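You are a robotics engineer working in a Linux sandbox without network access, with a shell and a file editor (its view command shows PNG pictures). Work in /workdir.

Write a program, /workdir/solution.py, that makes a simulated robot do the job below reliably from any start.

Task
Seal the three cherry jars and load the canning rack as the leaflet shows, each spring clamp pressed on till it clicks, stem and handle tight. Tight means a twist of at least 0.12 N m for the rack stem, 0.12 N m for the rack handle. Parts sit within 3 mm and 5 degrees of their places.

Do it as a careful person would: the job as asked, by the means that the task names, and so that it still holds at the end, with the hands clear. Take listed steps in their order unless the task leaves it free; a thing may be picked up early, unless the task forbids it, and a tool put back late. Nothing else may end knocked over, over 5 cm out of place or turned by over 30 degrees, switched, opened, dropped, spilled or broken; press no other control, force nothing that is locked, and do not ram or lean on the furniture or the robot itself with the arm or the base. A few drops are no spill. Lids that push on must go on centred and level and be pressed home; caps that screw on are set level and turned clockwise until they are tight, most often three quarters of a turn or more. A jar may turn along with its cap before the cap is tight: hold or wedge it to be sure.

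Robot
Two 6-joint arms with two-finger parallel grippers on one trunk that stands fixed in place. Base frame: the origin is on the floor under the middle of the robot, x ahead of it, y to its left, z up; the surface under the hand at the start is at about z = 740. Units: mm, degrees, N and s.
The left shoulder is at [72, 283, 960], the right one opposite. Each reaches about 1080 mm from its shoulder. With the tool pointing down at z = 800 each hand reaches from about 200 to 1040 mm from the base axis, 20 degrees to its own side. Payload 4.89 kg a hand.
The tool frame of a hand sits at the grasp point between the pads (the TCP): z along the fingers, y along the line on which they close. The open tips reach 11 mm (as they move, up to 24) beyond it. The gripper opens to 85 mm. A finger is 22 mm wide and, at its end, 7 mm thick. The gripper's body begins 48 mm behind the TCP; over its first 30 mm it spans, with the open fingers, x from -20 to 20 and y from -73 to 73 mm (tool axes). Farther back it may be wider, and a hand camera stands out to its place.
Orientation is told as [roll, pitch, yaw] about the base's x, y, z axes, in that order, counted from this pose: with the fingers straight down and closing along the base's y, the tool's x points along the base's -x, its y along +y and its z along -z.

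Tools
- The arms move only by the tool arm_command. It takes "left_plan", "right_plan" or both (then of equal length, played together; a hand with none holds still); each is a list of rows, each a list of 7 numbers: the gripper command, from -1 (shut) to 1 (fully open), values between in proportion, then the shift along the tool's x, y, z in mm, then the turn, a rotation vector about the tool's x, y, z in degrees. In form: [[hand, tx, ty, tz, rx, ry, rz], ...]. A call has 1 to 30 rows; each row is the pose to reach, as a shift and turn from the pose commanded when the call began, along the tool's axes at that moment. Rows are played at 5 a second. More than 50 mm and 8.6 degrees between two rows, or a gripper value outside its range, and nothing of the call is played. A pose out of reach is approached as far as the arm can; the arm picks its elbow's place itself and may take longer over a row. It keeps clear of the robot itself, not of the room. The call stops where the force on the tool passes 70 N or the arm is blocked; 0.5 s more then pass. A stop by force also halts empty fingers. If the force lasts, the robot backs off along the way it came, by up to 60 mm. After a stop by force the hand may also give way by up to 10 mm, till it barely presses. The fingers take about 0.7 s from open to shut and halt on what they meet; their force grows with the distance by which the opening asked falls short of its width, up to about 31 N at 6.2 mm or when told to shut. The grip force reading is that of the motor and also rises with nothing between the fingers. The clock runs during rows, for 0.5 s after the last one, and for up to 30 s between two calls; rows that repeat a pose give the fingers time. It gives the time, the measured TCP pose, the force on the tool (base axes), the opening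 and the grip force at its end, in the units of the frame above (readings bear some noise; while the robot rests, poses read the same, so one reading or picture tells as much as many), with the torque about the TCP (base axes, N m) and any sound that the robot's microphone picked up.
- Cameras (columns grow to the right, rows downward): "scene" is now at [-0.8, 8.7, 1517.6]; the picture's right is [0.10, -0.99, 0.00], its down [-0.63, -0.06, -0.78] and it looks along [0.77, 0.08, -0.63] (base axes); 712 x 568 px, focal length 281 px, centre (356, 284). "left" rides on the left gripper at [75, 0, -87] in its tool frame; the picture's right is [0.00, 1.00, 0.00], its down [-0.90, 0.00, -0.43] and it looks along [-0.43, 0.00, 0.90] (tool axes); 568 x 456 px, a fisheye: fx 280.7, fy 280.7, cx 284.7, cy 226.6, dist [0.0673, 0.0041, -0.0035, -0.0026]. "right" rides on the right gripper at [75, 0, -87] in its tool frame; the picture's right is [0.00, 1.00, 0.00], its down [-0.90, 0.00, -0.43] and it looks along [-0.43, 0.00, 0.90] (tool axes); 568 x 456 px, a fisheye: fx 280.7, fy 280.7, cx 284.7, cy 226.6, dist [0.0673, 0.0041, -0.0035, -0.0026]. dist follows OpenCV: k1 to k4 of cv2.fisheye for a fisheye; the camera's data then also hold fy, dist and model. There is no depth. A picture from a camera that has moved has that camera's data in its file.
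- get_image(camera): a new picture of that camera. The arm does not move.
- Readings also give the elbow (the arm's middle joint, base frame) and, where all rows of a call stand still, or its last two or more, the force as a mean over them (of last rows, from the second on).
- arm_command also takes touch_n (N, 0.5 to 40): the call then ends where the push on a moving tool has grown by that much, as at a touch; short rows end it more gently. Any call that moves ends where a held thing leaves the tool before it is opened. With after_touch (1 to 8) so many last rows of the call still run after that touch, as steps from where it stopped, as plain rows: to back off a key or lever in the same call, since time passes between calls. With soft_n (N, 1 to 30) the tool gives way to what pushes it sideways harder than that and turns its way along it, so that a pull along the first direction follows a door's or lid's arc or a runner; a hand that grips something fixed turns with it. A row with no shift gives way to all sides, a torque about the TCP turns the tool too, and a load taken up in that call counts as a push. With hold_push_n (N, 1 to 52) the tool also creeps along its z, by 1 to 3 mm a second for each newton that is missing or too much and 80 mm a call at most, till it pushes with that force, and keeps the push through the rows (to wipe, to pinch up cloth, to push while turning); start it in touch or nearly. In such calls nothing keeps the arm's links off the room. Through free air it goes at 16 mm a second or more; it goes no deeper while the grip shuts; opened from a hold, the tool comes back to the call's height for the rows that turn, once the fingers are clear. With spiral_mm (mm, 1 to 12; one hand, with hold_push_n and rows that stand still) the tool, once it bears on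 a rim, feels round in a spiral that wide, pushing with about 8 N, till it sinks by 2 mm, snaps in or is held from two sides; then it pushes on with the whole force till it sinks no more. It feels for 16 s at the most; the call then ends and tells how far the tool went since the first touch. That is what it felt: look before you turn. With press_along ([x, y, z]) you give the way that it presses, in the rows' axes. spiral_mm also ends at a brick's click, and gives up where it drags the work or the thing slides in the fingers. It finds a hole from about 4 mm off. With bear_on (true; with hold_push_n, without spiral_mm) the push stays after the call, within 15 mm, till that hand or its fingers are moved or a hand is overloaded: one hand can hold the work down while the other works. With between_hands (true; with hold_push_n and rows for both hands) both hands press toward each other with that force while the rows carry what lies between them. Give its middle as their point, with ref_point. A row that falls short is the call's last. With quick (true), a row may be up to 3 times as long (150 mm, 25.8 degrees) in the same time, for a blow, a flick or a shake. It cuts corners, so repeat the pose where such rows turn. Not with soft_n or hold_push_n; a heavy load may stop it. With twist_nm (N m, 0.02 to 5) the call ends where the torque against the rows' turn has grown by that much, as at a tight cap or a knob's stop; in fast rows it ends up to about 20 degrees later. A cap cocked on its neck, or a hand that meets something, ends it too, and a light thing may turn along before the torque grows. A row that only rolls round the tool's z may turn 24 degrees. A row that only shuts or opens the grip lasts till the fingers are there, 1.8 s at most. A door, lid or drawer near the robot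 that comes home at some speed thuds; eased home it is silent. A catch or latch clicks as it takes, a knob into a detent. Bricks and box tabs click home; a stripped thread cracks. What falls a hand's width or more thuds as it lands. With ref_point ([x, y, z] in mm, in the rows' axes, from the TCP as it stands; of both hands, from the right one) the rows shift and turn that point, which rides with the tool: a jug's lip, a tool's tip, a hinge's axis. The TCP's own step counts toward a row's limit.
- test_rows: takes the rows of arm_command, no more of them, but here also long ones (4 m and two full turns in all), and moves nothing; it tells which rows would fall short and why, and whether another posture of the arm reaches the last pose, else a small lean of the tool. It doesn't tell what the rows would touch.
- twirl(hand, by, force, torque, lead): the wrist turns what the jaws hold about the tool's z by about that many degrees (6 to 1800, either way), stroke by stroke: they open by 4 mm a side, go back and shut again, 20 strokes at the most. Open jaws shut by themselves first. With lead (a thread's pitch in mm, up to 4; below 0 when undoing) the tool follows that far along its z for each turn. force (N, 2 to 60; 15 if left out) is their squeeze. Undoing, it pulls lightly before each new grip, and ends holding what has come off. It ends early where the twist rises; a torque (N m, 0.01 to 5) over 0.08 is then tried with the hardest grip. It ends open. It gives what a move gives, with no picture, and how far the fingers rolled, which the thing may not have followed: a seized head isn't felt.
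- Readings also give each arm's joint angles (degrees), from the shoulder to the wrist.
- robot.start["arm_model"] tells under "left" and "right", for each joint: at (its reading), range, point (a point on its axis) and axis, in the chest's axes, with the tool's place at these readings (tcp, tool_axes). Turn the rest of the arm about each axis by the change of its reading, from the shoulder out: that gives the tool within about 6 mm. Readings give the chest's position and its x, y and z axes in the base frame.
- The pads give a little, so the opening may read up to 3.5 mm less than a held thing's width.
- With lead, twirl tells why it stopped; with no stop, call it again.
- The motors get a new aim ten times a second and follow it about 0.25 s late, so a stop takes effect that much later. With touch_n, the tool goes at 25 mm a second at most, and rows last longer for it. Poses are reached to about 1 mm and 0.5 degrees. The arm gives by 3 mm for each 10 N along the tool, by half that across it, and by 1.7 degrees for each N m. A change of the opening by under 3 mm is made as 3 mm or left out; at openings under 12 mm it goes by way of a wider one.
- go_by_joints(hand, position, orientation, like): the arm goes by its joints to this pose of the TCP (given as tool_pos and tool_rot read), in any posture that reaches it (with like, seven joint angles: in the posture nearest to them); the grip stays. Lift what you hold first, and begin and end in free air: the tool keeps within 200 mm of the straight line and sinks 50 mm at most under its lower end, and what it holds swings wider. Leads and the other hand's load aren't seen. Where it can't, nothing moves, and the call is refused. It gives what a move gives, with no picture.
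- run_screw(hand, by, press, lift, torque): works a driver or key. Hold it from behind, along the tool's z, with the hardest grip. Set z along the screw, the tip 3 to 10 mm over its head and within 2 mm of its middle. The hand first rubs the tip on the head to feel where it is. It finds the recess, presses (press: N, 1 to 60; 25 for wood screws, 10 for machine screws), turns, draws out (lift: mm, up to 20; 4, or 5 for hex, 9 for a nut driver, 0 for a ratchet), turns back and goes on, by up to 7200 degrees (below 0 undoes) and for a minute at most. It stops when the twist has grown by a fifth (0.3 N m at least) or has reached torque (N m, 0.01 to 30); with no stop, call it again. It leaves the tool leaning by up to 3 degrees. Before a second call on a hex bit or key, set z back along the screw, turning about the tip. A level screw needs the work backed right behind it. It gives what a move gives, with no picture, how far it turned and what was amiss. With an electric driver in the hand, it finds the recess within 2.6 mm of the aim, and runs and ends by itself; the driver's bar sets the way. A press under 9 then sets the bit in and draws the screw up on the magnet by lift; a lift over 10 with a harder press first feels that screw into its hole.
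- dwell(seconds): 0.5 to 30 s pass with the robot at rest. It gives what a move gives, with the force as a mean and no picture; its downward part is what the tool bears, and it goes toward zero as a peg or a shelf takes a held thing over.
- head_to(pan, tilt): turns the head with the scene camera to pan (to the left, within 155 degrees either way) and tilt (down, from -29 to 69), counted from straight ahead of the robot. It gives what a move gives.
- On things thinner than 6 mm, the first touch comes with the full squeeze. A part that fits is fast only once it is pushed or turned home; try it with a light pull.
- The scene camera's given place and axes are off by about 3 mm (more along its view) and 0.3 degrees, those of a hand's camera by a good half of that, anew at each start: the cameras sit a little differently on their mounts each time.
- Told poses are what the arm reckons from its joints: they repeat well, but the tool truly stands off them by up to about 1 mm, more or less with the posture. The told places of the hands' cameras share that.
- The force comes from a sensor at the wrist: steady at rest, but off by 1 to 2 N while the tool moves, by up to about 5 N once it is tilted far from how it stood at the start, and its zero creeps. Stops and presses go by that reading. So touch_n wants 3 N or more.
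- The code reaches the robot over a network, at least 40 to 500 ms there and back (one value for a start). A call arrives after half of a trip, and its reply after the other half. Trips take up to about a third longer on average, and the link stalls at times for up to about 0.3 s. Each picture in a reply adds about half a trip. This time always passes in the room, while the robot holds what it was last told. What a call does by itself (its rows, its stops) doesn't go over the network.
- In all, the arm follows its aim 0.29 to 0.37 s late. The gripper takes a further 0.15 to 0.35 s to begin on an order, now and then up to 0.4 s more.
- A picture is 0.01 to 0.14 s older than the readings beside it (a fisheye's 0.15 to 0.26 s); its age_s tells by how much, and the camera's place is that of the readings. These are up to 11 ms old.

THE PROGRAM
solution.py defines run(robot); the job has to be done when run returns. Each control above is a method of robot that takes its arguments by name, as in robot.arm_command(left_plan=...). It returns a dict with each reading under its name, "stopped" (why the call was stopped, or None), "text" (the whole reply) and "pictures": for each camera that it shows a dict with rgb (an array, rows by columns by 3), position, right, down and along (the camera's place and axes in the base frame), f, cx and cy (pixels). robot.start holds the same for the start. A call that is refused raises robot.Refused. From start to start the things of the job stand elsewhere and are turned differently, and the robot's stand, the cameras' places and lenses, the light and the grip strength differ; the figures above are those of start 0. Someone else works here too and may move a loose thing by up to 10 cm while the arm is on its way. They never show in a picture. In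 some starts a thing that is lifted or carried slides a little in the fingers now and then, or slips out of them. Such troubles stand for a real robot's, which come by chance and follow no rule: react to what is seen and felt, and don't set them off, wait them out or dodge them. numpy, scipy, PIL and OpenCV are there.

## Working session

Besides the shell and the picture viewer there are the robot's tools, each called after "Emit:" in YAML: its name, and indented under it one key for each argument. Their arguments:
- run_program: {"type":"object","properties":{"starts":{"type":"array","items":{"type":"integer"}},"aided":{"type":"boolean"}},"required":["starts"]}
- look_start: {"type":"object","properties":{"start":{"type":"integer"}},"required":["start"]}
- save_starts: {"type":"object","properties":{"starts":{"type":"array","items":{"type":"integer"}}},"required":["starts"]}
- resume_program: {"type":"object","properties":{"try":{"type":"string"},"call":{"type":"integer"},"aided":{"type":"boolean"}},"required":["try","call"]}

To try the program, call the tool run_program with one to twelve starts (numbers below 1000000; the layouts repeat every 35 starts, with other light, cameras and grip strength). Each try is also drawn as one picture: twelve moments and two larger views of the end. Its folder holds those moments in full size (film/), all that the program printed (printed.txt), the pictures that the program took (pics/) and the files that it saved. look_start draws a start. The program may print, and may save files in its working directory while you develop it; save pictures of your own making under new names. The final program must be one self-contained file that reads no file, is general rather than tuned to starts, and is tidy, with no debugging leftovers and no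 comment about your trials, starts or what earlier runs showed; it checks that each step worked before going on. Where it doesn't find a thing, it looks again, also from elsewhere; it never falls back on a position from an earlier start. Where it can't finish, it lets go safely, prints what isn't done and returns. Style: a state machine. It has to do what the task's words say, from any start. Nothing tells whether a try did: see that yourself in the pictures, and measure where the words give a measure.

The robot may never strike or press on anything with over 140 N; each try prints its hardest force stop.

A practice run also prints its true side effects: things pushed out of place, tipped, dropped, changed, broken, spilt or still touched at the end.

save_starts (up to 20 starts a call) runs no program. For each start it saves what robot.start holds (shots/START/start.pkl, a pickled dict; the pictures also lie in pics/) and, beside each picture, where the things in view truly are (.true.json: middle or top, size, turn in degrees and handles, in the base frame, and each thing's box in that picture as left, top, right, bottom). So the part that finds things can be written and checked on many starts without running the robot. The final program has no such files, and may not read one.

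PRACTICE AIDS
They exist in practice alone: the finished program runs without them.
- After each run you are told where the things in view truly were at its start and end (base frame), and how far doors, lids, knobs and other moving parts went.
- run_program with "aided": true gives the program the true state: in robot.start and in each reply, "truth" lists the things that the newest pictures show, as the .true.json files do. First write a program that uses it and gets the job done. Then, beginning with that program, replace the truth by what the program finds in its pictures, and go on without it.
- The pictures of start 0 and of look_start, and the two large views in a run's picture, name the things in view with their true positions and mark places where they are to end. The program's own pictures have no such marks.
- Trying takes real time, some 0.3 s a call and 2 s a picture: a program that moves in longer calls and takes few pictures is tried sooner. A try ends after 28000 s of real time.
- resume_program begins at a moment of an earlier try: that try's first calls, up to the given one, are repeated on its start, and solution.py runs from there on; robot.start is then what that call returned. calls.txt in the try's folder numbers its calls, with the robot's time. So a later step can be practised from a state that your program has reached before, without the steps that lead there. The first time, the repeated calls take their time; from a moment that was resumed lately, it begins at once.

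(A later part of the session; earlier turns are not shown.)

```bash
cd /workdir && cat src/40_fit.py src/45_parts.py src/50_rack.py
```

```text
# --------------------------------------------------------------------------- fitting shapes to edges
#
# A cue turns colour profiles, taken across a contour from the inside outward,
# into the strength of the edge that the contour should show.

def change(profiles):
    return profiles[:, 2:-6] - profiles[:, 6:-2]


def level_of(profiles):
    return profiles.mean((1, 2))[:, None] + 25


def any_edge(rgb):
    return np.linalg.norm(change(rgb), axis=2) / level_of(rgb) / 0.13


def faint_edge(rgb):
    return any_edge(rgb) * 2.4


def dark_inside(rgb):
    return -change(rgb[..., 1]) / level_of(rgb) / 0.16


def orange_inside(rgb):
    return change(rgb[..., 0] - rgb[..., 1]) / level_of(rgb) / 0.10


def wood_inside(rgb):
    return change(rgb @ np.float32([1, -0.7, -0.3])) / level_of(rgb) / 0.02


def bright_line(rgb):
    grey = rgb @ np.float32([0.15, 0.3, 0.55])
    sides = grey[:, :-8], grey[:, 8:]
    return (grey[:, 4:-4] - 0.3 * np.minimum(*sides) - 0.7 * np.maximum(*sides)) / level_of(rgb) / 0.06


def circle(radius, z, count=36, start=0.0):
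    return np.array([at_height(radius * heading(start + 360 * k / count), z) for k in range(count)])


def lathe(*profile, count=24):
    return np.vstack([circle(radius, z, count) for radius, z in profile])


def along(corners, spacing, closed=False):
    """Evenly spaced points on a polyline, and its direction at each."""
    corners = np.vstack([corners, corners[:1]]) if closed else np.asarray(corners, float)
    legs = np.diff(corners, axis=0)
    ends = np.concatenate([[0], np.cumsum(np.linalg.norm(legs, axis=1))])
    count = max(1, round(ends[-1] / spacing))
    stations = (np.arange(count) + 0.5) * ends[-1] / count
    leg = np.searchsorted(ends, stations) - 1
    return corners[leg] + unit(legs[leg]) * (stations - ends[leg])[:, None], unit(legs[leg])


class Line:
    """A contour fixed on a part. Its inside lies to the left, as seen from above the part."""

    def __init__(self, corners, cue, closed=True, spacing=4.0, facing=None):
        self.points, self.tangents = along(corners, spacing, closed)
        self.cue, self.facing = cue, facing

    def seen_from(self, eye):
        rays = unit(self.points - eye)
        across = np.cross(rays, self.tangents) * (1 if eye[2] > self.points[0, 2] else -1)
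        keep = np.linalg.norm(across, axis=1) > 0.45
        if self.facing is not None:
            keep &= -rays @ self.facing > 0.55
        return self.points[keep], unit(across[keep])


class Outline:
    """The silhouette of a convex solid, without the stretch that another solid covers."""

    def __init__(self, corners, cue, spacing=4.0, hidden_by=None):
        self.corners, self.cue, self.spacing, self.hidden_by = corners, cue, spacing, hidden_by

    def seen_from(self, eye):
        middle = self.corners.mean(0)
        view = swing(middle - eye, Z + 1e-6 * X)

        def flat(points):
            q = (points - eye) @ view.T
            return (q[:, :2] / q[:, 2:] * 1000).astype(np.float32)

        hull = cv2.convexHull(flat(self.corners), returnPoints=False)[:, 0]
        points, tangents = along(self.corners[hull], self.spacing, closed=True)
        across = np.cross(unit(points - eye), tangents)
        keep = np.linalg.norm(across, axis=1) > 0.45
        if self.hidden_by is not None:
            cover = cv2.convexHull(flat(self.hidden_by))
            keep &= np.array([cv2.pointPolygonTest(cover, tuple(map(float, q)), True) < -3 for q in flat(points)])
        across *= np.sign(np.sum(across * (points - middle), axis=1, keepdims=True))
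        return points[keep], unit(across[keep])


@dataclass
class Hold:
    """A way to take a part, in the part's own frame."""
    point: tuple                # lies midway between the pads
    width: float
    depths: tuple               # how far the fingertips go below the point, best first
    across: tuple = ()          # the ways the fingers may close; none for any way round the axis
    gap: float = 7.0            # room left between each pad and the part
    lean: float = 55.0          # how far the fingers may lean
    mounts: bool = True         # whether the part can go onto the rack from this hold

    @property
    def opening(self):
        return self.width + 2 * self.gap


@dataclass(eq=False)
class Kind:
    """A kind of part, described about the middle of its foot as it stands upright."""
    name: str
    contours: list
    skin: np.ndarray
    middle: np.ndarray
    holds: list = field(default_factory=list)
    least_score: float = 0.3


@dataclass(eq=False)
class Thing:
    kind: Kind
    p: np.ndarray
    R: np.ndarray
    score: float = 0.0

    def place(self, points):
        return self.p + points @ self.R.T

    def moved(self, shift=0.0, spin=np.eye(3)):
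        """A copy that is turned about its middle and shifted."""
        return Thing(self.kind, self.middle + shift + spin @ (self.p - self.middle), spin @ self.R, self.score)

    def within(self, p, R):
        """A copy that is told in the frame of a hand or of the rack."""
        return Thing(self.kind, (self.p - p) @ R, R.T @ self.R)

    def carried_by(self, p, R):
        """The reverse of within."""
        return Thing(self.kind, p + R @ self.p, R @ self.R)

    @property
    def middle(self):
        return self.place(self.kind.middle)

    @property
    def tilt(self):
        return angle_between(self.R[:, 2], Z)

    @property
    def yaw(self):
        return bearing(self.R[:, 0])


def edge_candidates(thing, picture, reach):
    """For each visible contour point: its place, its outward direction, and the edges found along that."""
    eye = (picture.position - thing.p) @ thing.R
    pixel = np.linalg.norm(eye - thing.kind.middle) / picture.focal[0]
    half = math.ceil(reach / pixel * 2) + 5
    steps = np.arange(-half, half + 1) * pixel / 2
    found = []
    for contour in thing.kind.contours:
        points, outward = contour.seen_from(eye)
        points, outward = thing.place(points), outward @ thing.R.T
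        keep = picture.shows(picture.project(points))
        if not keep.any():
            continue
        points, outward = points[keep], outward[keep]
        sideways = np.cross(outward, unit(points - picture.position))[:, None] * pixel * 1.3
        line = points[:, None] + outward[:, None] * steps[:, None]
        raw = contour.cue(sum(picture.colours(picture.project(line + k * sideways)) for k in (-1, 0, 1)) / 3)
        before, here, after = raw[:, :-2], raw[:, 1:-1], raw[:, 2:]
        peak = (here > before) & (here >= after) & (here > 0) & picture.shows(picture.project(line[:, 5:-5]))
        offsets = steps[5:-5] + pixel / 4 * peak * (after - before) / np.maximum(2 * here - before - after, 1e-6)
        found.append((points, outward, offsets, peak * here ** 2 / (here ** 2 + 1)))
    if not found:
        return None
    return (*(np.concatenate(part) for part in zip(*found)), max(0.55, 0.8 * pixel))


def agreement(thing, pictures):
    """How much of the thing's contours the pictures show where they should be, from 0 to 1."""
    total, count = 0.0, 10
    for picture in pictures:
        candidates = edge_candidates(thing, picture, 3)
        if candidates:
            _, _, offsets, strengths, width = candidates
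            total += (strengths * np.exp(-0.5 * (offsets / width) ** 2)).max(1).sum()
            count += len(offsets)
    return float(total / count)


def fit(thing, pictures, slack, reach=8.0, axes=np.eye(3)):
    """Moves a thing until its contours lie on the pictures' edges.

    slack tells how far it may be off: three shifts and three turns, along the given axes.
    """
    start = thing
    stiffness = np.diag(1 / np.square(np.concatenate([slack[:3], np.radians(slack[3:])])))
    for spread in (reach / 2, reach / 4, reach / 8):
        views = [view for view in (edge_candidates(thing, p, max(3, 2.2 * spread)) for p in pictures) if view]
        rows = [np.hstack([outward @ axes, np.cross(points - thing.middle, outward) @ axes])
                for points, outward, *_ in views]
        drift = np.concatenate([(thing.middle - start.middle) @ axes, np.radians(turn_vector(thing.R @ start.R.T)) @ axes])
        x = np.zeros(6)
        for sigma in np.geomspace(spread, spread / 2, 7):
            normal, pull = stiffness.copy(), -stiffness @ drift
            for jacobian, (_, _, offsets, strengths, width) in zip(rows, views):
                near = strengths * np.exp(-0.5 * ((offsets - (jacobian @ x)[:, None]) / max(sigma, width)) ** 2)
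                weight = 0.35 / (width ** 2 + 0.25 * sigma ** 2) / (near.sum(1) + 0.25)
                normal += (jacobian.T * near.sum(1) * weight) @ jacobian
                pull += jacobian.T @ ((near * offsets).sum(1) * weight)
            x = np.linalg.solve(normal, pull)
        thing = thing.moved(axes @ x[:3], turn(axes @ x[3:], math.degrees(1)))
    thing.score = agreement(thing, pictures)
    return thing


# --------------------------------------------------------------------------- the parts' shapes

def solid(*profile):
    """Points on the surface of a turned part, close enough together for collision checks."""
    outline, _ = along([(radius, 0, z) for radius, z in profile], 3)
    stations = [(radius, z) for radius, _, z in outline] + list(profile)
    return np.vstack([circle(radius, z, max(1, round(radius * 1.8))) for radius, z in stations])


def filled(xs, ys, zs, spacing=3):
    return box(*(np.linspace(low, high, math.ceil((high - low) / spacing) + 1) for low, high in (xs, ys, zs)))


def make_jar():
    body = (24, 0), (26, 3), (26, 62)
    contours = [Outline(lathe((24, 4), (24, 57)), dark_inside),
                Line(circle(18.5, 68), dark_inside, spacing=3, facing=Z),
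                Outline(lathe(*body), any_edge, hidden_by=lathe((28, 63), (28, 66))),
                Outline(lathe((28, 63), (28, 66)), any_edge),
                Outline(lathe((21.5, 66), (21.5, 74)), any_edge, hidden_by=lathe((28, 63), (28, 66)))]
    skin = solid((0, 0), *body, (28, 63), (28, 66), (21.5, 66), (21.5, 74), (0, 74))
    holds = [Hold((0, 0, 64.5), 56, (19,), lean=20), Hold((0, 0, 33), 52, (16,), gap=9, mounts=False)]
    return Kind('jar', contours, skin, 35 * Z, holds, 0.3)


def make_ring():
    rim = [at_height(28 * heading(angle), 2) for angle in np.linspace(11, 349, 36)]
    tab = [(27.5, -5, 2), (36, -5, 2), (36, 5, 2), (27.5, 5, 2)]
    contours = [Line(rim, orange_inside, closed=False), Line(circle(22.5, 2)[::-1], orange_inside),
                Line(tab, orange_inside, closed=False, spacing=1.2)]
    skin = np.vstack([solid((22.5, 0), (28, 0), (28, 2), (22.5, 2)), filled((28, 36), (-5, 5), (0, 2))])
    return Kind('ring', contours, skin, 1 * Z, [Hold((43.5, 0, 1), 10, (4.5, -0.3), (Y,), gap=6, lean=12)], 0.35)


def make_lid():
    contours = [Outline(lathe((28, 0.5), (28, 10), count=36), faint_edge, spacing=2.5),
                Line(circle(21.75, 5.5), faint_edge, spacing=8)]
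    holds = [Hold((0, 0, 6), 56, (3.5, 1.5), gap=6, lean=20)]
    return Kind('lid', contours, solid((22, 0), (28, 0), (28, 11), (0, 11)), 6 * Z, holds, 0.3)


def make_clamp():
    half = [(6, 26), (16, 33.5), (24, 33.5), (29.5, 27), (29.5, 9), (27.3, 6), (30, 0)]
    profile = np.array([(-x, 0, z) for x, z in half[::-1]] + [(x, 0, z) for x, z in half], float)
    contours = []
    for side in (Y, -Y):
        contours += [Line(profile + 7 * side, bright_line, closed=False, spacing=2, facing=side),
                     Line(profile + 7 * side, any_edge, closed=False, spacing=6, facing=-side),
                     Line(profile[3:-3] + 7 * side, any_edge, closed=False, spacing=2.5, facing=Z)]
    contours += [Line([corner - 7 * Y, corner + 7 * Y], any_edge, closed=False, facing=Z) for corner in profile[3:-3]]
    strip = np.vstack([along(profile, 2.5)[0], profile])
    holds = [Hold((0, 0, 28), 14, (4, 1), (Y,), gap=6, lean=20),
             Hold((0, 0, 15), 59.5, (5, 3), (X,), gap=5, mounts=False),
             Hold((0, 0, 28), 4.5, (5, 2), (Z,), gap=4.5, lean=20, mounts=False),
             *(Hold((x, 0, 17), 3, (5, 2), (X,), gap=5, lean=12, mounts=False) for x in (-28.5, 28.5))]
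    return Kind('clamp', contours, np.vstack([strip + y * Y for y in np.linspace(-7, 7, 5)]), 21 * Z, holds, 0.34)


def make_wheel():
    contours = [Outline(lathe((60, 0), (60, 3.5), count=48), any_edge, spacing=6),
                Line(circle(49.5, 2, 48)[::-1], any_edge, spacing=8),
                Line(circle(12, 11.5), any_edge, spacing=3), Line(circle(4.2, 12), any_edge, spacing=2)]
    spokes = []
    for angle in range(0, 360, 60):
        for side in (-2.5, 2.5):
            contours.append(Line(np.array([(17, side, 2.5), (46, side, 2.5)]) @ turn(Z, angle).T, any_edge, False, 6))
        spokes.append(filled((12, 50), (-2.5, 2.5), (0, 3.5)) @ turn(Z, angle).T)
    skin = np.vstack([solid((50, 0), (60, 0), (60, 3.5), (50, 3.5)), solid((12, 0), (12, 12), (4, 12)), *spokes])
    return Kind('wheel', contours, skin, 3 * Z, [Hold((0, 0, 8.5), 24, (3,), gap=6, lean=20)], 0.45)


def make_handle():
    knob, neck = ((9.5, 11), (19.4, 18), (19.4, 29), (16.5, 32)), ((9, 0), (9, 12))
    contours = [Outline(lathe(*knob), dark_inside, 2.5, hidden_by=lathe(*neck)),
                Outline(lathe(*neck), dark_inside, 2, hidden_by=lathe(*knob))]
    return Kind('handle', contours, solid((4, 0), neck[0], *knob, (0, 32)), 21 * Z, [Hold((0, 0, 23.5), 39, (9.5, 6))], 0.42)


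def make_stem():
    hexagon = np.vstack([circle(11.2, z, 6) for z in (52, 87)])
    thread = lathe((4, 87), (4, 107.5), count=12)
    contours = [Outline(hexagon, dark_inside, 2, hidden_by=thread), Outline(thread, any_edge, 2.5, hidden_by=hexagon)]
    skin = solid((6, 0), (6, 52), (10.5, 52), (10.5, 87), (4, 87), (4, 108), (0, 108))
    holds = [Hold((0, 0, 69), 20, (16, 7), tuple(heading(angle) for angle in (30, 90, 150)))]
    return Kind('stem', contours, skin, 58 * Z, holds, 0.42)


def make_board(blocks=()):
    def rectangle(x, y, length, width, z):
        return np.array([(x + a * length / 2, y + b * width / 2, z) for a, b in ((-1, -1), (1, -1), (1, 1), (-1, 1))])
    top = rectangle(0, 0, 299, 260, 8)
    contours = [Line(top, wood_inside, spacing=10)] + [Line(rectangle(x, 75, 27.5, 52, 33.5), any_edge) for x in blocks]
    return Kind('board', contours, top, 8 * Z)


BLOCKS_AT = -110, -55, 0
BOARD_FACE = filled((-150, 150), (-130, 130), (8, 8), 2)
RAILS = np.vstack([filled((x - 26, x + 26), (y - 3, y + 3), (16, 16), 2) for x in (-100, 0, 100) for y in (-13, 13)])
HOLDERS = np.vstack([solid((13, 33.5), (0, 33.5)) + (100, 75, 0),
                     *(filled((x - 14, x + 14), (49, 101), (33.5, 33.5)) for x in BLOCKS_AT)])

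JAR, RING, LID, CLAMP = make_jar(), make_ring(), make_lid(), make_clamp()
WHEEL, HANDLE, STEM = make_wheel(), make_handle(), make_stem()
BOARD, PARTS_BOARD = make_board(), make_board(BLOCKS_AT)


# --------------------------------------------------------------------------- the rack

PLATE_TOP = TABLE + 7
SEATS = circle(54, 0, 3)
RACK_HOLES = np.array([radius * heading(60 + 120 * k + angle) for k in range(3)
                       for radius, angle in ((40, 0), (60, 0), (80, 0), (78, 13), (78, -13))])


def make_rack():
    """The rack's frame lies in the middle of its plate's top, with x toward a seat."""
    collar = solid((27, 11), (30.5, 11))
    skin = np.vstack([solid((95, -7), (95, 0), (0, 0)), solid((4, 17), (0, 17)), *(collar + seat for seat in SEATS)])
    return Kind('rack', [], skin, 0 * Z, [Hold((0, 0, 10), 8, (4,), gap=5.5, lean=20)])


RACK = make_rack()


def spot_rack(pictures, low, high):
    """Searches an area for the pattern of the rack's dark holes."""
    grid = Map(low, high, 2.0)

    def dark_spots(rgb, _):
        grey = rgb.mean(2)
        closed = cv2.morphologyEx(blur(grey, 0.7), cv2.MORPH_CLOSE, np.ones((9, 9)))
        return ramp(1 - blur(grey, 1.0) / (closed + 5), 0.1, 0.5)

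    spots = blur(grid.fuse(pictures, PLATE_TOP, dark_spots), 0.7)
    spots -= blur(spots, 5)
    score, yaws = grid.match(spots[..., None], lambda yaw: (RACK_HOLES @ turn(Z, yaw).T, [0] * 15), range(120, 240, 2))
    cell = np.unravel_index(score.argmax(), score.shape)
    return posed(RACK, at_height(grid.xy[cell], PLATE_TOP), float(yaws[cell])) if score[cell] > 0.12 else None


def hole_pixels(picture, rack):
    """The numbers and pixel positions of those holes that the picture shows whole."""
    patch = np.moveaxis(np.indices((49, 49)) - 24, 0, -1) * 0.4
    radius = np.linalg.norm(patch, axis=2)
    numbers, pixels = [], []
    for number, hole in enumerate(rack.place(RACK_HOLES)):
        for _ in range(4):
            seen = picture.project(hole + np.dstack([patch, 0 * radius]))
            grey = picture.colours(seen).mean(2)
            plate, dark = np.median(grey[(radius > 7) & (radius < 9)]), np.percentile(grey[radius < 7], 15)
            weight = ramp((plate - grey) / (plate - dark + 1e-6), 0.3, 0.7) * (radius < 7.5)
            hole = hole + at_height((patch * weight[..., None]).sum((0, 1)) / (weight.sum() + 1e-6), 0)
        misfit = np.abs(weight - ramp(-radius, -5.4, -4.6)).sum() * 0.16
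        if picture.shows(seen).all() and dark < 0.8 * plate and misfit < 17:
            numbers.append(number)
            pixels.append(picture.project(hole))
    return numbers, np.array(pixels).reshape(-1, 2)


def fit_rack(pictures, rack, calibrate=False):
    """Fits the rack to its holes, and on request the camera's mount too. None if too few holes agree."""
    arm = pictures[0].arm
    lens = arm.lens
    for _ in range(2):
        sightings = [hole_pixels(picture, rack) for picture in pictures]
        if sum(len(numbers) for numbers, _ in sightings) < 4:
            return None

        def misses(x):
            holes = posed(RACK, x[:3], x[3]).place(RACK_HOLES)
            if calibrate:
                for picture in pictures:
                    picture.mount(x[4:])
            errors = [(picture.project(holes[numbers]) - pixels).ravel()
                      for picture, (numbers, pixels) in zip(pictures, sightings)]
            priors = [(x[2] - PLATE_TOP) * 0.6], x[4:7] * 0.25, x[7:] * 2.5
            return np.concatenate([*errors, *priors])

        result = least_squares(misses, [*rack.p, rack.yaw, *(lens if calibrate else [])], loss='soft_l1', f_scale=0.4)
        rack, lens = posed(RACK, result.x[:3], result.x[3]), result.x[4:]
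    errors = np.linalg.norm(misses(result.x)[:-7 if calibrate else -1].reshape(-1, 2), axis=1)
    if (errors < 1.6).sum() < max(4, 0.6 * len(errors)):
        return None
    if calibrate:
        arm.lens = lens
    return rack
```

```bash
cd /workdir && cat src/55_find.py src/60_plan.py
```

```text
# --------------------------------------------------------------------------- finding the parts

LEVEL = 4, 4, 0.05, 0.1, 0.1, 5     # the slack of a thing whose height and tilt are known


def surface(boards, points):
    """The height of the table, of a board or of the rings' rails under each point."""
    height = np.full(points.shape[:-1], TABLE)
    for board in boards:
        x, y, _ = np.moveaxis((points - board.p) @ board.R, -1, 0)
        height[(np.abs(x) < 150) & (np.abs(y) < 130)] = BOARD_TOP
        if board.kind is BOARD:
            height[(np.abs(x) < 130) & (np.abs(wrap(x, 100)) < 27) & (np.abs(np.abs(y) - 13) < 3)] = BOARD_TOP + 8
    return height


def settle(thing, boards):
    """Lets a thing sink and tip until it rests on the table and boards."""
    for _ in range(4):
        skin = thing.place(thing.kind.skin)
        arms, gaps = skin - thing.middle, skin[:, 2] - surface(boards, skin)
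        low = gaps < gaps.min() + 14
        rise = np.column_stack([np.ones(low.sum()), arms[low, :2], -arms[low, :2]])
        x = linprog([1, 0.6, 0.6, 0.6, 0.6], -rise, gaps[low], bounds=[(None, None)] + [(0, 0.15)] * 4).x
        slope = x[1:3] - x[3:]
        thing = thing.moved(x[0] * Z, turn(vec(slope[1], -slope[0], 0), math.degrees(1)))
        if np.abs(slope).max() < 0.01:
            break
    return thing


def posed(kind, middle, yaw=0.0, tilt=0.0):
    """A part with its middle at a point, tipped about its own x and turned to a yaw."""
    R = turn(Z, yaw) @ turn(X, tilt)
    return Thing(kind, middle - R @ kind.middle, R)


def best_views(pictures, point, count):
    """The nearest pictures that show a point and its surroundings."""
    def cost(picture):
        hidden = 1 - picture.shows(picture.project(point + circle(30, 0, 8))).mean()
        return np.linalg.norm(picture.position - point) * (1 + hidden)
    return sorted(pictures, key=cost)[:count]


def spot_boards(pictures):
    """The boards to the left and to the right, found by their wooden colour and their size."""
    grid = Map((450, -750), (1200, 800), 4.0)
    warmth = blur(grid.fuse(pictures, BOARD_TOP, lambda rgb, _: log_ratio(rgb, 0, 1) + 0.3 * log_ratio(rgb, 1, 2)), 0.8)
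    falls = np.dstack([shifted(warmth, -dx, -dy) - shifted(warmth, dx, dy) for dx, dy in ((1, 0), (0, 1), (-1, 0), (0, -1))])
    layers = np.clip(falls / 0.05, -1, 1)
    points, tangents = along(BOARD.skin * (1, 1, 0), 12, closed=True)

    def template(yaw):
        return points @ turn(Z, yaw).T, [round(bearing(tangent) / 90 - 1) % 4 for tangent in tangents]

    score, yaws = grid.match(layers, template, range(-20, 21))
    boards = [posed(BOARD, at_height(grid.xy[cell], BOARD_TOP), float(yaws[cell])) for cell in grid.peaks(score, 300, 0.4, 2)]
    boards = [fit(board, best_views(pictures, board.p, 4), (20, 20, 0.1, 0.1, 0.1, 10), 14) for board in boards]
    if len(boards) < 2 or min(board.score for board in boards) < 0.2:
        return None
    left, right = sorted(boards, key=lambda board: -board.p[1])
    right = Thing(PARTS_BOARD, right.p, right.R)
    return [left, fit(right, best_views(pictures, right.place(vec(-55, 75, 0)), 4), (5, 5, 0.1, 0.1, 0.1, 3), 6)]


def redness(rgb, _):
    red = log_ratio(rgb, 0, 1)
    return ramp(red, 0.25, 0.6) * ramp(red - 1.6 * log_ratio(rgb, 1, 2), -0.25, 0.1)


def orangeness(rgb, _):
    red = log_ratio(rgb, 0, 1)
    return ramp(red - 0.3 * log_ratio(rgb, 1, 2), 0.13, 0.3) * ramp(log_ratio(rgb, 1, 2), 0.12, 0.3)


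def blueness(rgb, _):
    return ramp(log_ratio(rgb, 2, 1) + 0.5 * log_ratio(rgb, 2, 0), 0.1, 0.45)


def blackness(rgb, picture):
    return ramp(-rgb.max(2) / picture.brightness, -0.42, -0.24)


def steeliness(rgb, _):
    return ramp(log_ratio(rgb, 2, 1), -0.4, -0.1)


def directed(derivative):
    """A cue with one layer for each 22.5 degrees of direction across a contour."""
    def cue(rgb, _):
        return np.dstack([derivative(rgb, *heading(22.5 * k)[:2].tolist()) for k in range(8)])
    return cue


def shifted(image, dx, dy):
    return cv2.warpAffine(image, np.float32([[1, 0, -dy], [0, 1, -dx]]), image.shape[1::-1], borderMode=cv2.BORDER_REPLICATE)


def crisp_edge(rgb, dx, dy):
    def slope(u, v, span):
        return shifted(rgb, u * span, v * span) - shifted(rgb, -u * span, -v * span)
    across = np.linalg.norm(slope(dx, dy, 1) - 0.25 * slope(dx, dy, 3.5), axis=2)
    excess = (across - np.linalg.norm(slope(-dy, dx, 1), axis=2) * 0.7) / (blur(rgb.mean(2), 3) + 25)
    return ramp(excess, 0, 0.05)


def thin_line(rgb, dx, dy):
    grey = rgb @ np.float32([0.15, 0.3, 0.55])
    grey = (grey + shifted(grey, -dy, dx) + shifted(grey, dy, -dx)) / 3
    sides = np.maximum(shifted(grey, 2 * dx, 2 * dy), shifted(grey, -2 * dx, -2 * dy))
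    return ramp((grey - sides) / (blur(grey, 3) + 25), 0.005, 0.09)


def contour_template(points, tangents):
    def template(yaw):
        angles = np.degrees(np.arctan2(tangents[:, 1], tangents[:, 0])) + yaw + 90
        return points @ turn(Z, yaw).T, np.rint(angles / 22.5).astype(int) % 8
    return template


def region_template(inside, outside):
    """Colour that is to be found at some points (layer 0) and missed at others (layer 1)."""
    return lambda yaw: (np.vstack([inside, outside]) @ turn(Z, yaw).T, [0] * len(inside) + [1] * len(outside))


def spot(kind, pictures, low, high, allowed):
    """Places in an area where a part of this kind may be, best first, each as (point, yaw, score)."""
    grid = Map(low, high, 1.25 if kind in (LID, CLAMP) else 2.0)

    def colour(cue, z, inside, outside, yaws=(0,)):
        layer = blur(grid.fuse(pictures, z, cue), 0.7)
        return grid.match(np.dstack([layer, -layer]), region_template(inside, outside), yaws)

    def contour(derivative, z, points, tangents, yaws):
        layers = blur(grid.fuse(pictures, z, directed(derivative)), 0.6)
        return grid.match(layers - layers.mean(2, keepdims=True), contour_template(points, tangents), yaws)

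    if kind is JAR:
        searches = [(z, colour(redness, z, lathe((5, 0), (10, 0), (15, 0)), circle(42, 0))) for z in (767, 800)]
    elif kind is RING:
        searches = [(z, colour(orangeness, z, circle(25.3, 0), lathe((17, 0), (34, 0), count=18))) for z in (745, 757)]
    elif kind is WHEEL:
        searches = [(748, colour(blueness, 748, circle(55, 0), circle(66, 0)))]
    elif kind is HANDLE:
        searches = [(765, colour(blackness, 765, lathe((5, 0), (10, 0), (15, 0)), circle(32, 0, 72)))]
    elif kind is STEM:
        searches = [(z, colour(blackness, z, lathe((4, 0), (8, 0)), circle(22, 0, 48))) for z in (755, 812)]
    elif kind is LID:
        searches = [(z, contour(crisp_edge, z, *along(circle(28, 0), 3, True), (0,))) for z in (747, 755)]
    else:
        lying = posed(CLAMP, np.zeros(3), 0, 90)
        edge = CLAMP.contours[0]
        shape = lying.place(edge.points), edge.tangents @ lying.R.T
        searches = [(z, contour(thin_line, z, *shape, range(0, 360, 5))) for z in (754, 762)]
        strip, beside = filled((-26, 26), (-3, 3), (0, 0)), filled((-26, 26), (0, 0), (0, 0))
        beside = np.vstack([beside + y * Y for y in (-14, -12, 12, 14)])
        score, yaws = colour(steeliness, 779, strip, beside, range(0, 180, 10))
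        searches.append((779, (score * 0.6, yaws)))
    found = []
    for z, (score, yaws) in searches:
        score = np.where(allowed(np.dstack([grid.xy, np.full(grid.shape, z)])), score, -1)
        found += [(at_height(grid.xy[cell], z), float(yaws[cell]), float(score[cell]))
                  for cell in grid.peaks(score, 25, 0.01, 12)]
    return sorted(found, key=lambda place: -place[2])


def guesses(kind, point, yaw, boards):
    """The ways in which a part may stand or lie near a point."""
    def resting(yaws, tilt):
        return [settle(posed(kind, point, angle, tilt), boards) for angle in yaws]

    def near_edges(tilt, step):
        """Beside a board's edge, a small shift decides whether the part tips over it."""
        found = resting([yaw], tilt)
        for angle in range(0, 360, 90):
            other = settle(posed(kind, point + step * heading(angle), yaw, tilt), boards)
            if all(angle_between(other.R[:, 2], thing.R[:, 2]) + angle_between(other.R[:, 1], thing.R[:, 1]) > 7
                   or abs(other.middle[2] - thing.middle[2]) > 4 for thing in found):
                found.append(other)
        return found

    if kind is JAR:
        return near_edges(0, 14) + resting(range(0, 360, 30), 90)
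    if kind is HANDLE:
        return near_edges(0, 6) + resting([0], 180) + resting(range(0, 360, 40), 60)
    if kind is LID:
        return near_edges(0, 6)
    if kind is WHEEL:
        return resting(range(0, 60, 8), 0)
    if kind is RING:
        return [posed(kind, at_height(point, z), angle) for angle in range(0, 360, 15)
                for z in {float(surface(boards, point)) + 1, BOARD_TOP + 9}]
    if kind is STEM:
        if point[2] < 780:
            return resting(range(0, 360, 20), 90)
        return [posed(kind, at_height(point, BOARD_TOP + 58), angle) for angle in (0, 20, 40)]
    if point[2] < 770:
        return near_edges(90, 6)
    return [posed(kind, at_height(point, surface(boards, point) + 22), yaw + angle) for angle in (-10, 0, 10)]


def refit(thing, pictures, boards, reach=4):
    """Fits a loose thing anew, resting on what is under it wherever the pictures allow that."""
    free = fit(thing, pictures, (reach, reach, 2, 4, 4, 8), reach)
    if thing.kind is STEM and free.tilt < 15:
        return fit(posed(STEM, at_height(free.middle, BOARD_TOP + 58), free.yaw), pictures, LEVEL, 8)
    rested = settle(free, boards)
    if abs(rested.middle[2] - free.middle[2]) > 7 or angle_apart(rested.R, free.R) > 10:
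        return free
    rested = fit(rested, pictures, LEVEL, 5)
    return rested if rested.score > 0.8 * free.score else free


def examine(kind, point, yaw, pictures, boards, reach=12):
    """The pose near a point that explains the pictures best."""
    def rough(guess):
        return fit(guess, pictures, (reach, reach, 2, 4, 4, 15), reach)

    best = max(map(rough, guesses(kind, point, yaw, boards)), key=score_of)
    if kind is JAR and best.tilt > 45:
        turned = best.moved(0, turn(Z, 180))
        others = [rough(jar.moved(step * jar.R[:, 2])) for jar in (best, turned) for step in (-12, 0, 12)]
        best = max([best] + others, key=score_of)
    return refit(best, pictures, boards)


def score_of(thing):
    return thing.score


def footprint(thing):
    """How near to a thing's middle no other thing's middle can be."""
    return {RACK: 100, WHEEL: 62, JAR: 40, RING: 40, LID: 40}.get(thing.kind, 19)


def find(kind, count, pictures, boards, others):
    """Up to so many parts of a kind that the pictures show on the table, apart from the other things."""
    low, high = work_area(boards, pictures[0].arm)

    def allowed(points):
        free = ~in_leaflet(boards, points)
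        for other in others:
            for core in other.place(np.outer((12, 37, 62), Z)) if other.kind is JAR else [other.middle]:
                free &= np.linalg.norm((points - core)[..., :2], axis=-1) > footprint(other)
        return free

    places = [(point, yaw) for point, yaw, _ in spot(kind, pictures, low, high, allowed)]
    if kind is CLAMP:
        places = [(boards[1].place(vec(x, 75, 39)), boards[1].yaw + 90) for x in BLOCKS_AT] + places[:33]
    elif kind is STEM:
        places = [(boards[1].place(vec(100, 75, 72)), 0)] + places[:8]
    else:
        places = places[:2 * count + 2]
    found = []
    for point, yaw in places:
        sure = [thing for thing in found if thing.score > kind.least_score + 0.15]
        if len(sure) < count and all(apart(point, thing.middle) > footprint(thing) for thing in sure):
            thing = examine(kind, point, yaw, best_views(pictures, point, 3), boards)
            if thing.score > kind.least_score and allowed(thing.middle):
                found.append(thing)
                found.sort(key=score_of, reverse=True)
                found = [a for k, a in enumerate(found) if all(apart(a.middle, b.middle) > footprint(b) for b in found[:k])]
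    return found[:count]


def work_area(boards, arm):
    """The corners of the stretch of table on which an arm's parts may lie."""
    board = boards[arm.side == 'right']
    ys = sorted((board.p[1] + 280 * arm.sign, board.p[1] - 400 * arm.sign))
    return vec(board.p[0] - 370, ys[0]), vec(board.p[0] + 275, ys[1])


def in_leaflet(boards, points):
    """Whether points lie where the leaflet stands, behind the gap between the boards."""
    middle = (boards[0].p + boards[1].p) / 2
    return (points[..., 0] > middle[0] + 165) & (np.abs(points[..., 1] - middle[1]) < 235)


# --------------------------------------------------------------------------- planning

@lru_cache(maxsize=None)
def finger_points(opening):
    tip, face = tip_reach(opening), opening / 2
    finger = np.vstack([filled((-11, 11), (face, face + 7.5), (tip - 12, tip)),
                        filled((-11, 11), (face, face + 14), (tip - 36, tip - 12), 5)])
    return np.vstack([finger, finger * (1, -1, 1)])


@lru_cache(maxsize=None)
def hand_points(opening):
    """The fingers' links, the gripper's body, its housing and its camera."""
    tip, face = tip_reach(opening), opening / 2
    links = np.vstack([filled((-17, 17), (face, face + reach), (tip - up, tip - up), 9)
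                       for up, reach in ((32, 19), (41, 25), (50, 30), (59, 34))])
    return np.vstack([links, links * (1, -1, 1), filled((-20, 20), (-73, 73), (-78, -48), 12),
                      filled((-58, 40), (-42, 42), (-190, -78), 15), filled((55, 97), (-20, 20), (-120, -80), 12)])


TALLEST = TABLE + 128
WRIST_BALL = lathe((0, -62), (22, -58), (42, -46), (56, -26), (62, 0), count=18)


def bulk_points(arm, p, R, opening):
    """The hand without its fingers, and the wrist, at a pose."""
    joints = p - 242 * R[:, 2], arm.wrist(p, R[:, 2])[0]
    return np.vstack([p + hand_points(opening) @ R.T, *(joint + WRIST_BALL for joint in joints)])


class Relief:
    """The height of whatever stands on the table, on a millimetre grid."""

    LOW, SHAPE = vec(250, -800), (1050, 1650)

    def __init__(self, boards, things):
        self.heights = np.full(self.SHAPE, TABLE if boards else TALLEST, np.float32)
        self.widened = {}
        if boards:
            middle = (boards[0].p + boards[1].p) / 2
            leaflet = filled((0, 200), (-225, 225), (0, 0), 2.5)
            leaflet[:, 2] = np.minimum(2 * leaflet[:, 0], 280)
            points = np.vstack([leaflet + middle + 160 * X, boards[0].place(RAILS), boards[1].place(HOLDERS),
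                                *(board.place(BOARD_FACE) for board in boards),
                                *(thing.place(thing.kind.skin) for thing in things)])
            np.maximum.at(self.heights, self.cells(points), points[:, 2])

    def cells(self, points):
        return tuple(np.clip(np.rint(points[:, :2] - self.LOW).astype(int), 0, np.array(self.SHAPE) - 1).T)

    def headroom(self, points, margin):
        """The least height of the points over all that lies within a margin of them."""
        if margin not in self.widened:
            disc = cv2.getStructuringElement(cv2.MORPH_ELLIPSE, (2 * margin + 1,) * 2)
            self.widened[margin] = cv2.dilate(self.heights, disc)
        return float((points[:, 2] - self.widened[margin][self.cells(points)]).min())

    def room(self, arm, p, R, hold):
        """How far the fingers keep from other things as the hand comes down to a pose; 0 if it can't."""
        if not (arm.reaches(p, R, 6) and arm.reaches(p + 70 * Z, R)):
            return 0
        if self.headroom(bulk_points(arm, p, R, hold.opening), 8) < 4:
            return 0
        fingers = p + np.vstack([finger_points(hold.opening), finger_points(hold.width)]) @ R.T
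        return next((margin for margin in (8, 5, 3, 2) if self.headroom(fingers, margin) > 1.1), 0)


@dataclass
class Grip:
    """A pose of the tool for taking a part, and how the part then lies in the hand."""
    hold: Hold
    p: np.ndarray
    R: np.ndarray
    load: Thing
    cost: float


def closing_ways(thing, hold):
    """Level directions in which the fingers may close, each with the part's direction that it lines up."""
    axis = thing.R[:, 2]
    if hold.across:
        ways = [sign * thing.R @ across for across in hold.across for sign in (1, -1)]
        return [(unit(at_height(way, 0)), way) for way in ways if abs(way[2]) < 0.55]
    first = bearing(axis) + 90 if 2 < thing.tilt < 178 else 0
    levels = [heading(first + angle) for angle in range(0, 360, 15)]
    return [(level, unit(level - axis * (level @ axis))) for level in levels if abs(level @ axis) < 0.25]


def grips(arm, thing, relief):
    """All the ways in which an arm can take a thing, best first."""
    found = []
    for rank, hold in enumerate(thing.kind.holds):
        point = thing.place(vec(*hold.point))
        for closing, way in closing_ways(thing, hold):
            R_held = swing(way, closing) @ thing.R
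            held = Thing(thing.kind, point - R_held @ hold.point, R_held)
            for lean in (0, 6, -6, 12, -12, 20, -20, 28, -28, 35, -35, 45, -45, 55, -55):
                if abs(lean) > hold.lean:
                    break
                down = turn(closing, lean) @ -Z
                R = np.column_stack([np.cross(closing, down), closing, down])
                for shallower, depth in enumerate(hold.depths):
                    past = (depth - 11 * abs(math.sin(math.radians(lean)))) / -down[2]
                    p = point + (past - tip_reach(hold.width)) * down
                    room = relief.room(arm, p, R, hold)
                    if room:
                        cost = (60 / room + 0.5 * abs(lean) + 2 * angle_between(way, closing) + 6 * rank + 8 * shallower
                                + 0.03 * abs(arm.roll(p, R) - arm.roll(arm.p, arm.R)))
                        found.append(Grip(hold, p, R, held.within(p, R), cost))
                        break
    return sorted(found, key=lambda grip: grip.cost)


def tool_for(load, goal):
    """The tool's pose at which what it holds has the goal's pose."""
    R = goal.R @ load.R.T
    return goal.p - R @ load.p, R


def stood_on(load, place, up):
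    """Poses, at all yaws, in which a load rests on a place with this direction of its own pointing up."""
    R = swing(FINGERS_DOWN @ load.R @ up, Z) @ FINGERS_DOWN @ load.R
    thing = Thing(load.kind, np.zeros(3), R)
    thing = thing.moved(place - at_height(thing.middle, thing.place(thing.kind.skin)[:, 2].min()))
    return [thing.moved(0, turn(Z, yaw)) for yaw in range(0, 360, 20)]


def lean_at(load, goal):
    return angle_between(tool_for(load, goal)[1][:, 2], -Z)


def best_goal(arm, load, hold, goals, relief):
    """That one of several poses to which a load is brought most easily; None if there is no room at any."""
    options = []
    for goal in goals:
        p, R = tool_for(load, goal)
        room = relief.room(arm, p, R, hold) if abs(R[2, 1]) < 0.2 and lean_at(load, goal) < 62 else 0
        if room:
            roll = arm.roll(p, R)
            cost = 60 / room + 0.03 * abs(roll - arm.roll(arm.p, arm.R)) + 0.1 * max(0, abs(roll) - 130)
            options.append((cost + 0.3 * lean_at(load, goal) + 0.1 * max(0, 900 - arm.wrist(p, R[:, 2])[0][2]), goal))
    return min(options, key=lambda option: option[0])[1] if options else None


def view_pose(arm, point, relief, distance, yaw=None):
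    """A pose from which the hand's camera looks down on a point, near to a yaw if one is wanted."""
    wanted = bearing(-arm.R[:, 0]) if yaw is None else yaw
    options = []
    for offset in range(-180, 180, 20):
        for lean in range(0, 40, 5):
            R = tool_axes(wanted + offset, lean, bearing(point - arm.base))
            p = point - distance * R @ vec(-0.14, 0, 0.99) - R @ CAMERA_ON_TOOL
            p = p + Z * max(0, 16 - relief.headroom(carried_points(arm, p, R), 14))
            if arm.reaches(p, R, 4):
                options.append((lean + 0.12 * abs(offset) + 0.1 * p[2] + 0.03 * abs(arm.roll(p, R)), p, R))
                break
    if not options:
        raise Failed(f'the {arm.side} camera cannot be brought over {np.round(point)}')
    return min(options, key=lambda option: option[0])[1:]


def carried_points(arm, p, R):
    """All that moves with the tool, at a pose."""
    opening = round(arm.opening)
    own = [finger_points(opening)] + ([arm.load.place(arm.load.kind.skin)] if arm.load else [])
    return np.vstack([bulk_points(arm, p, R, opening), p + np.vstack(own) @ R.T])
```

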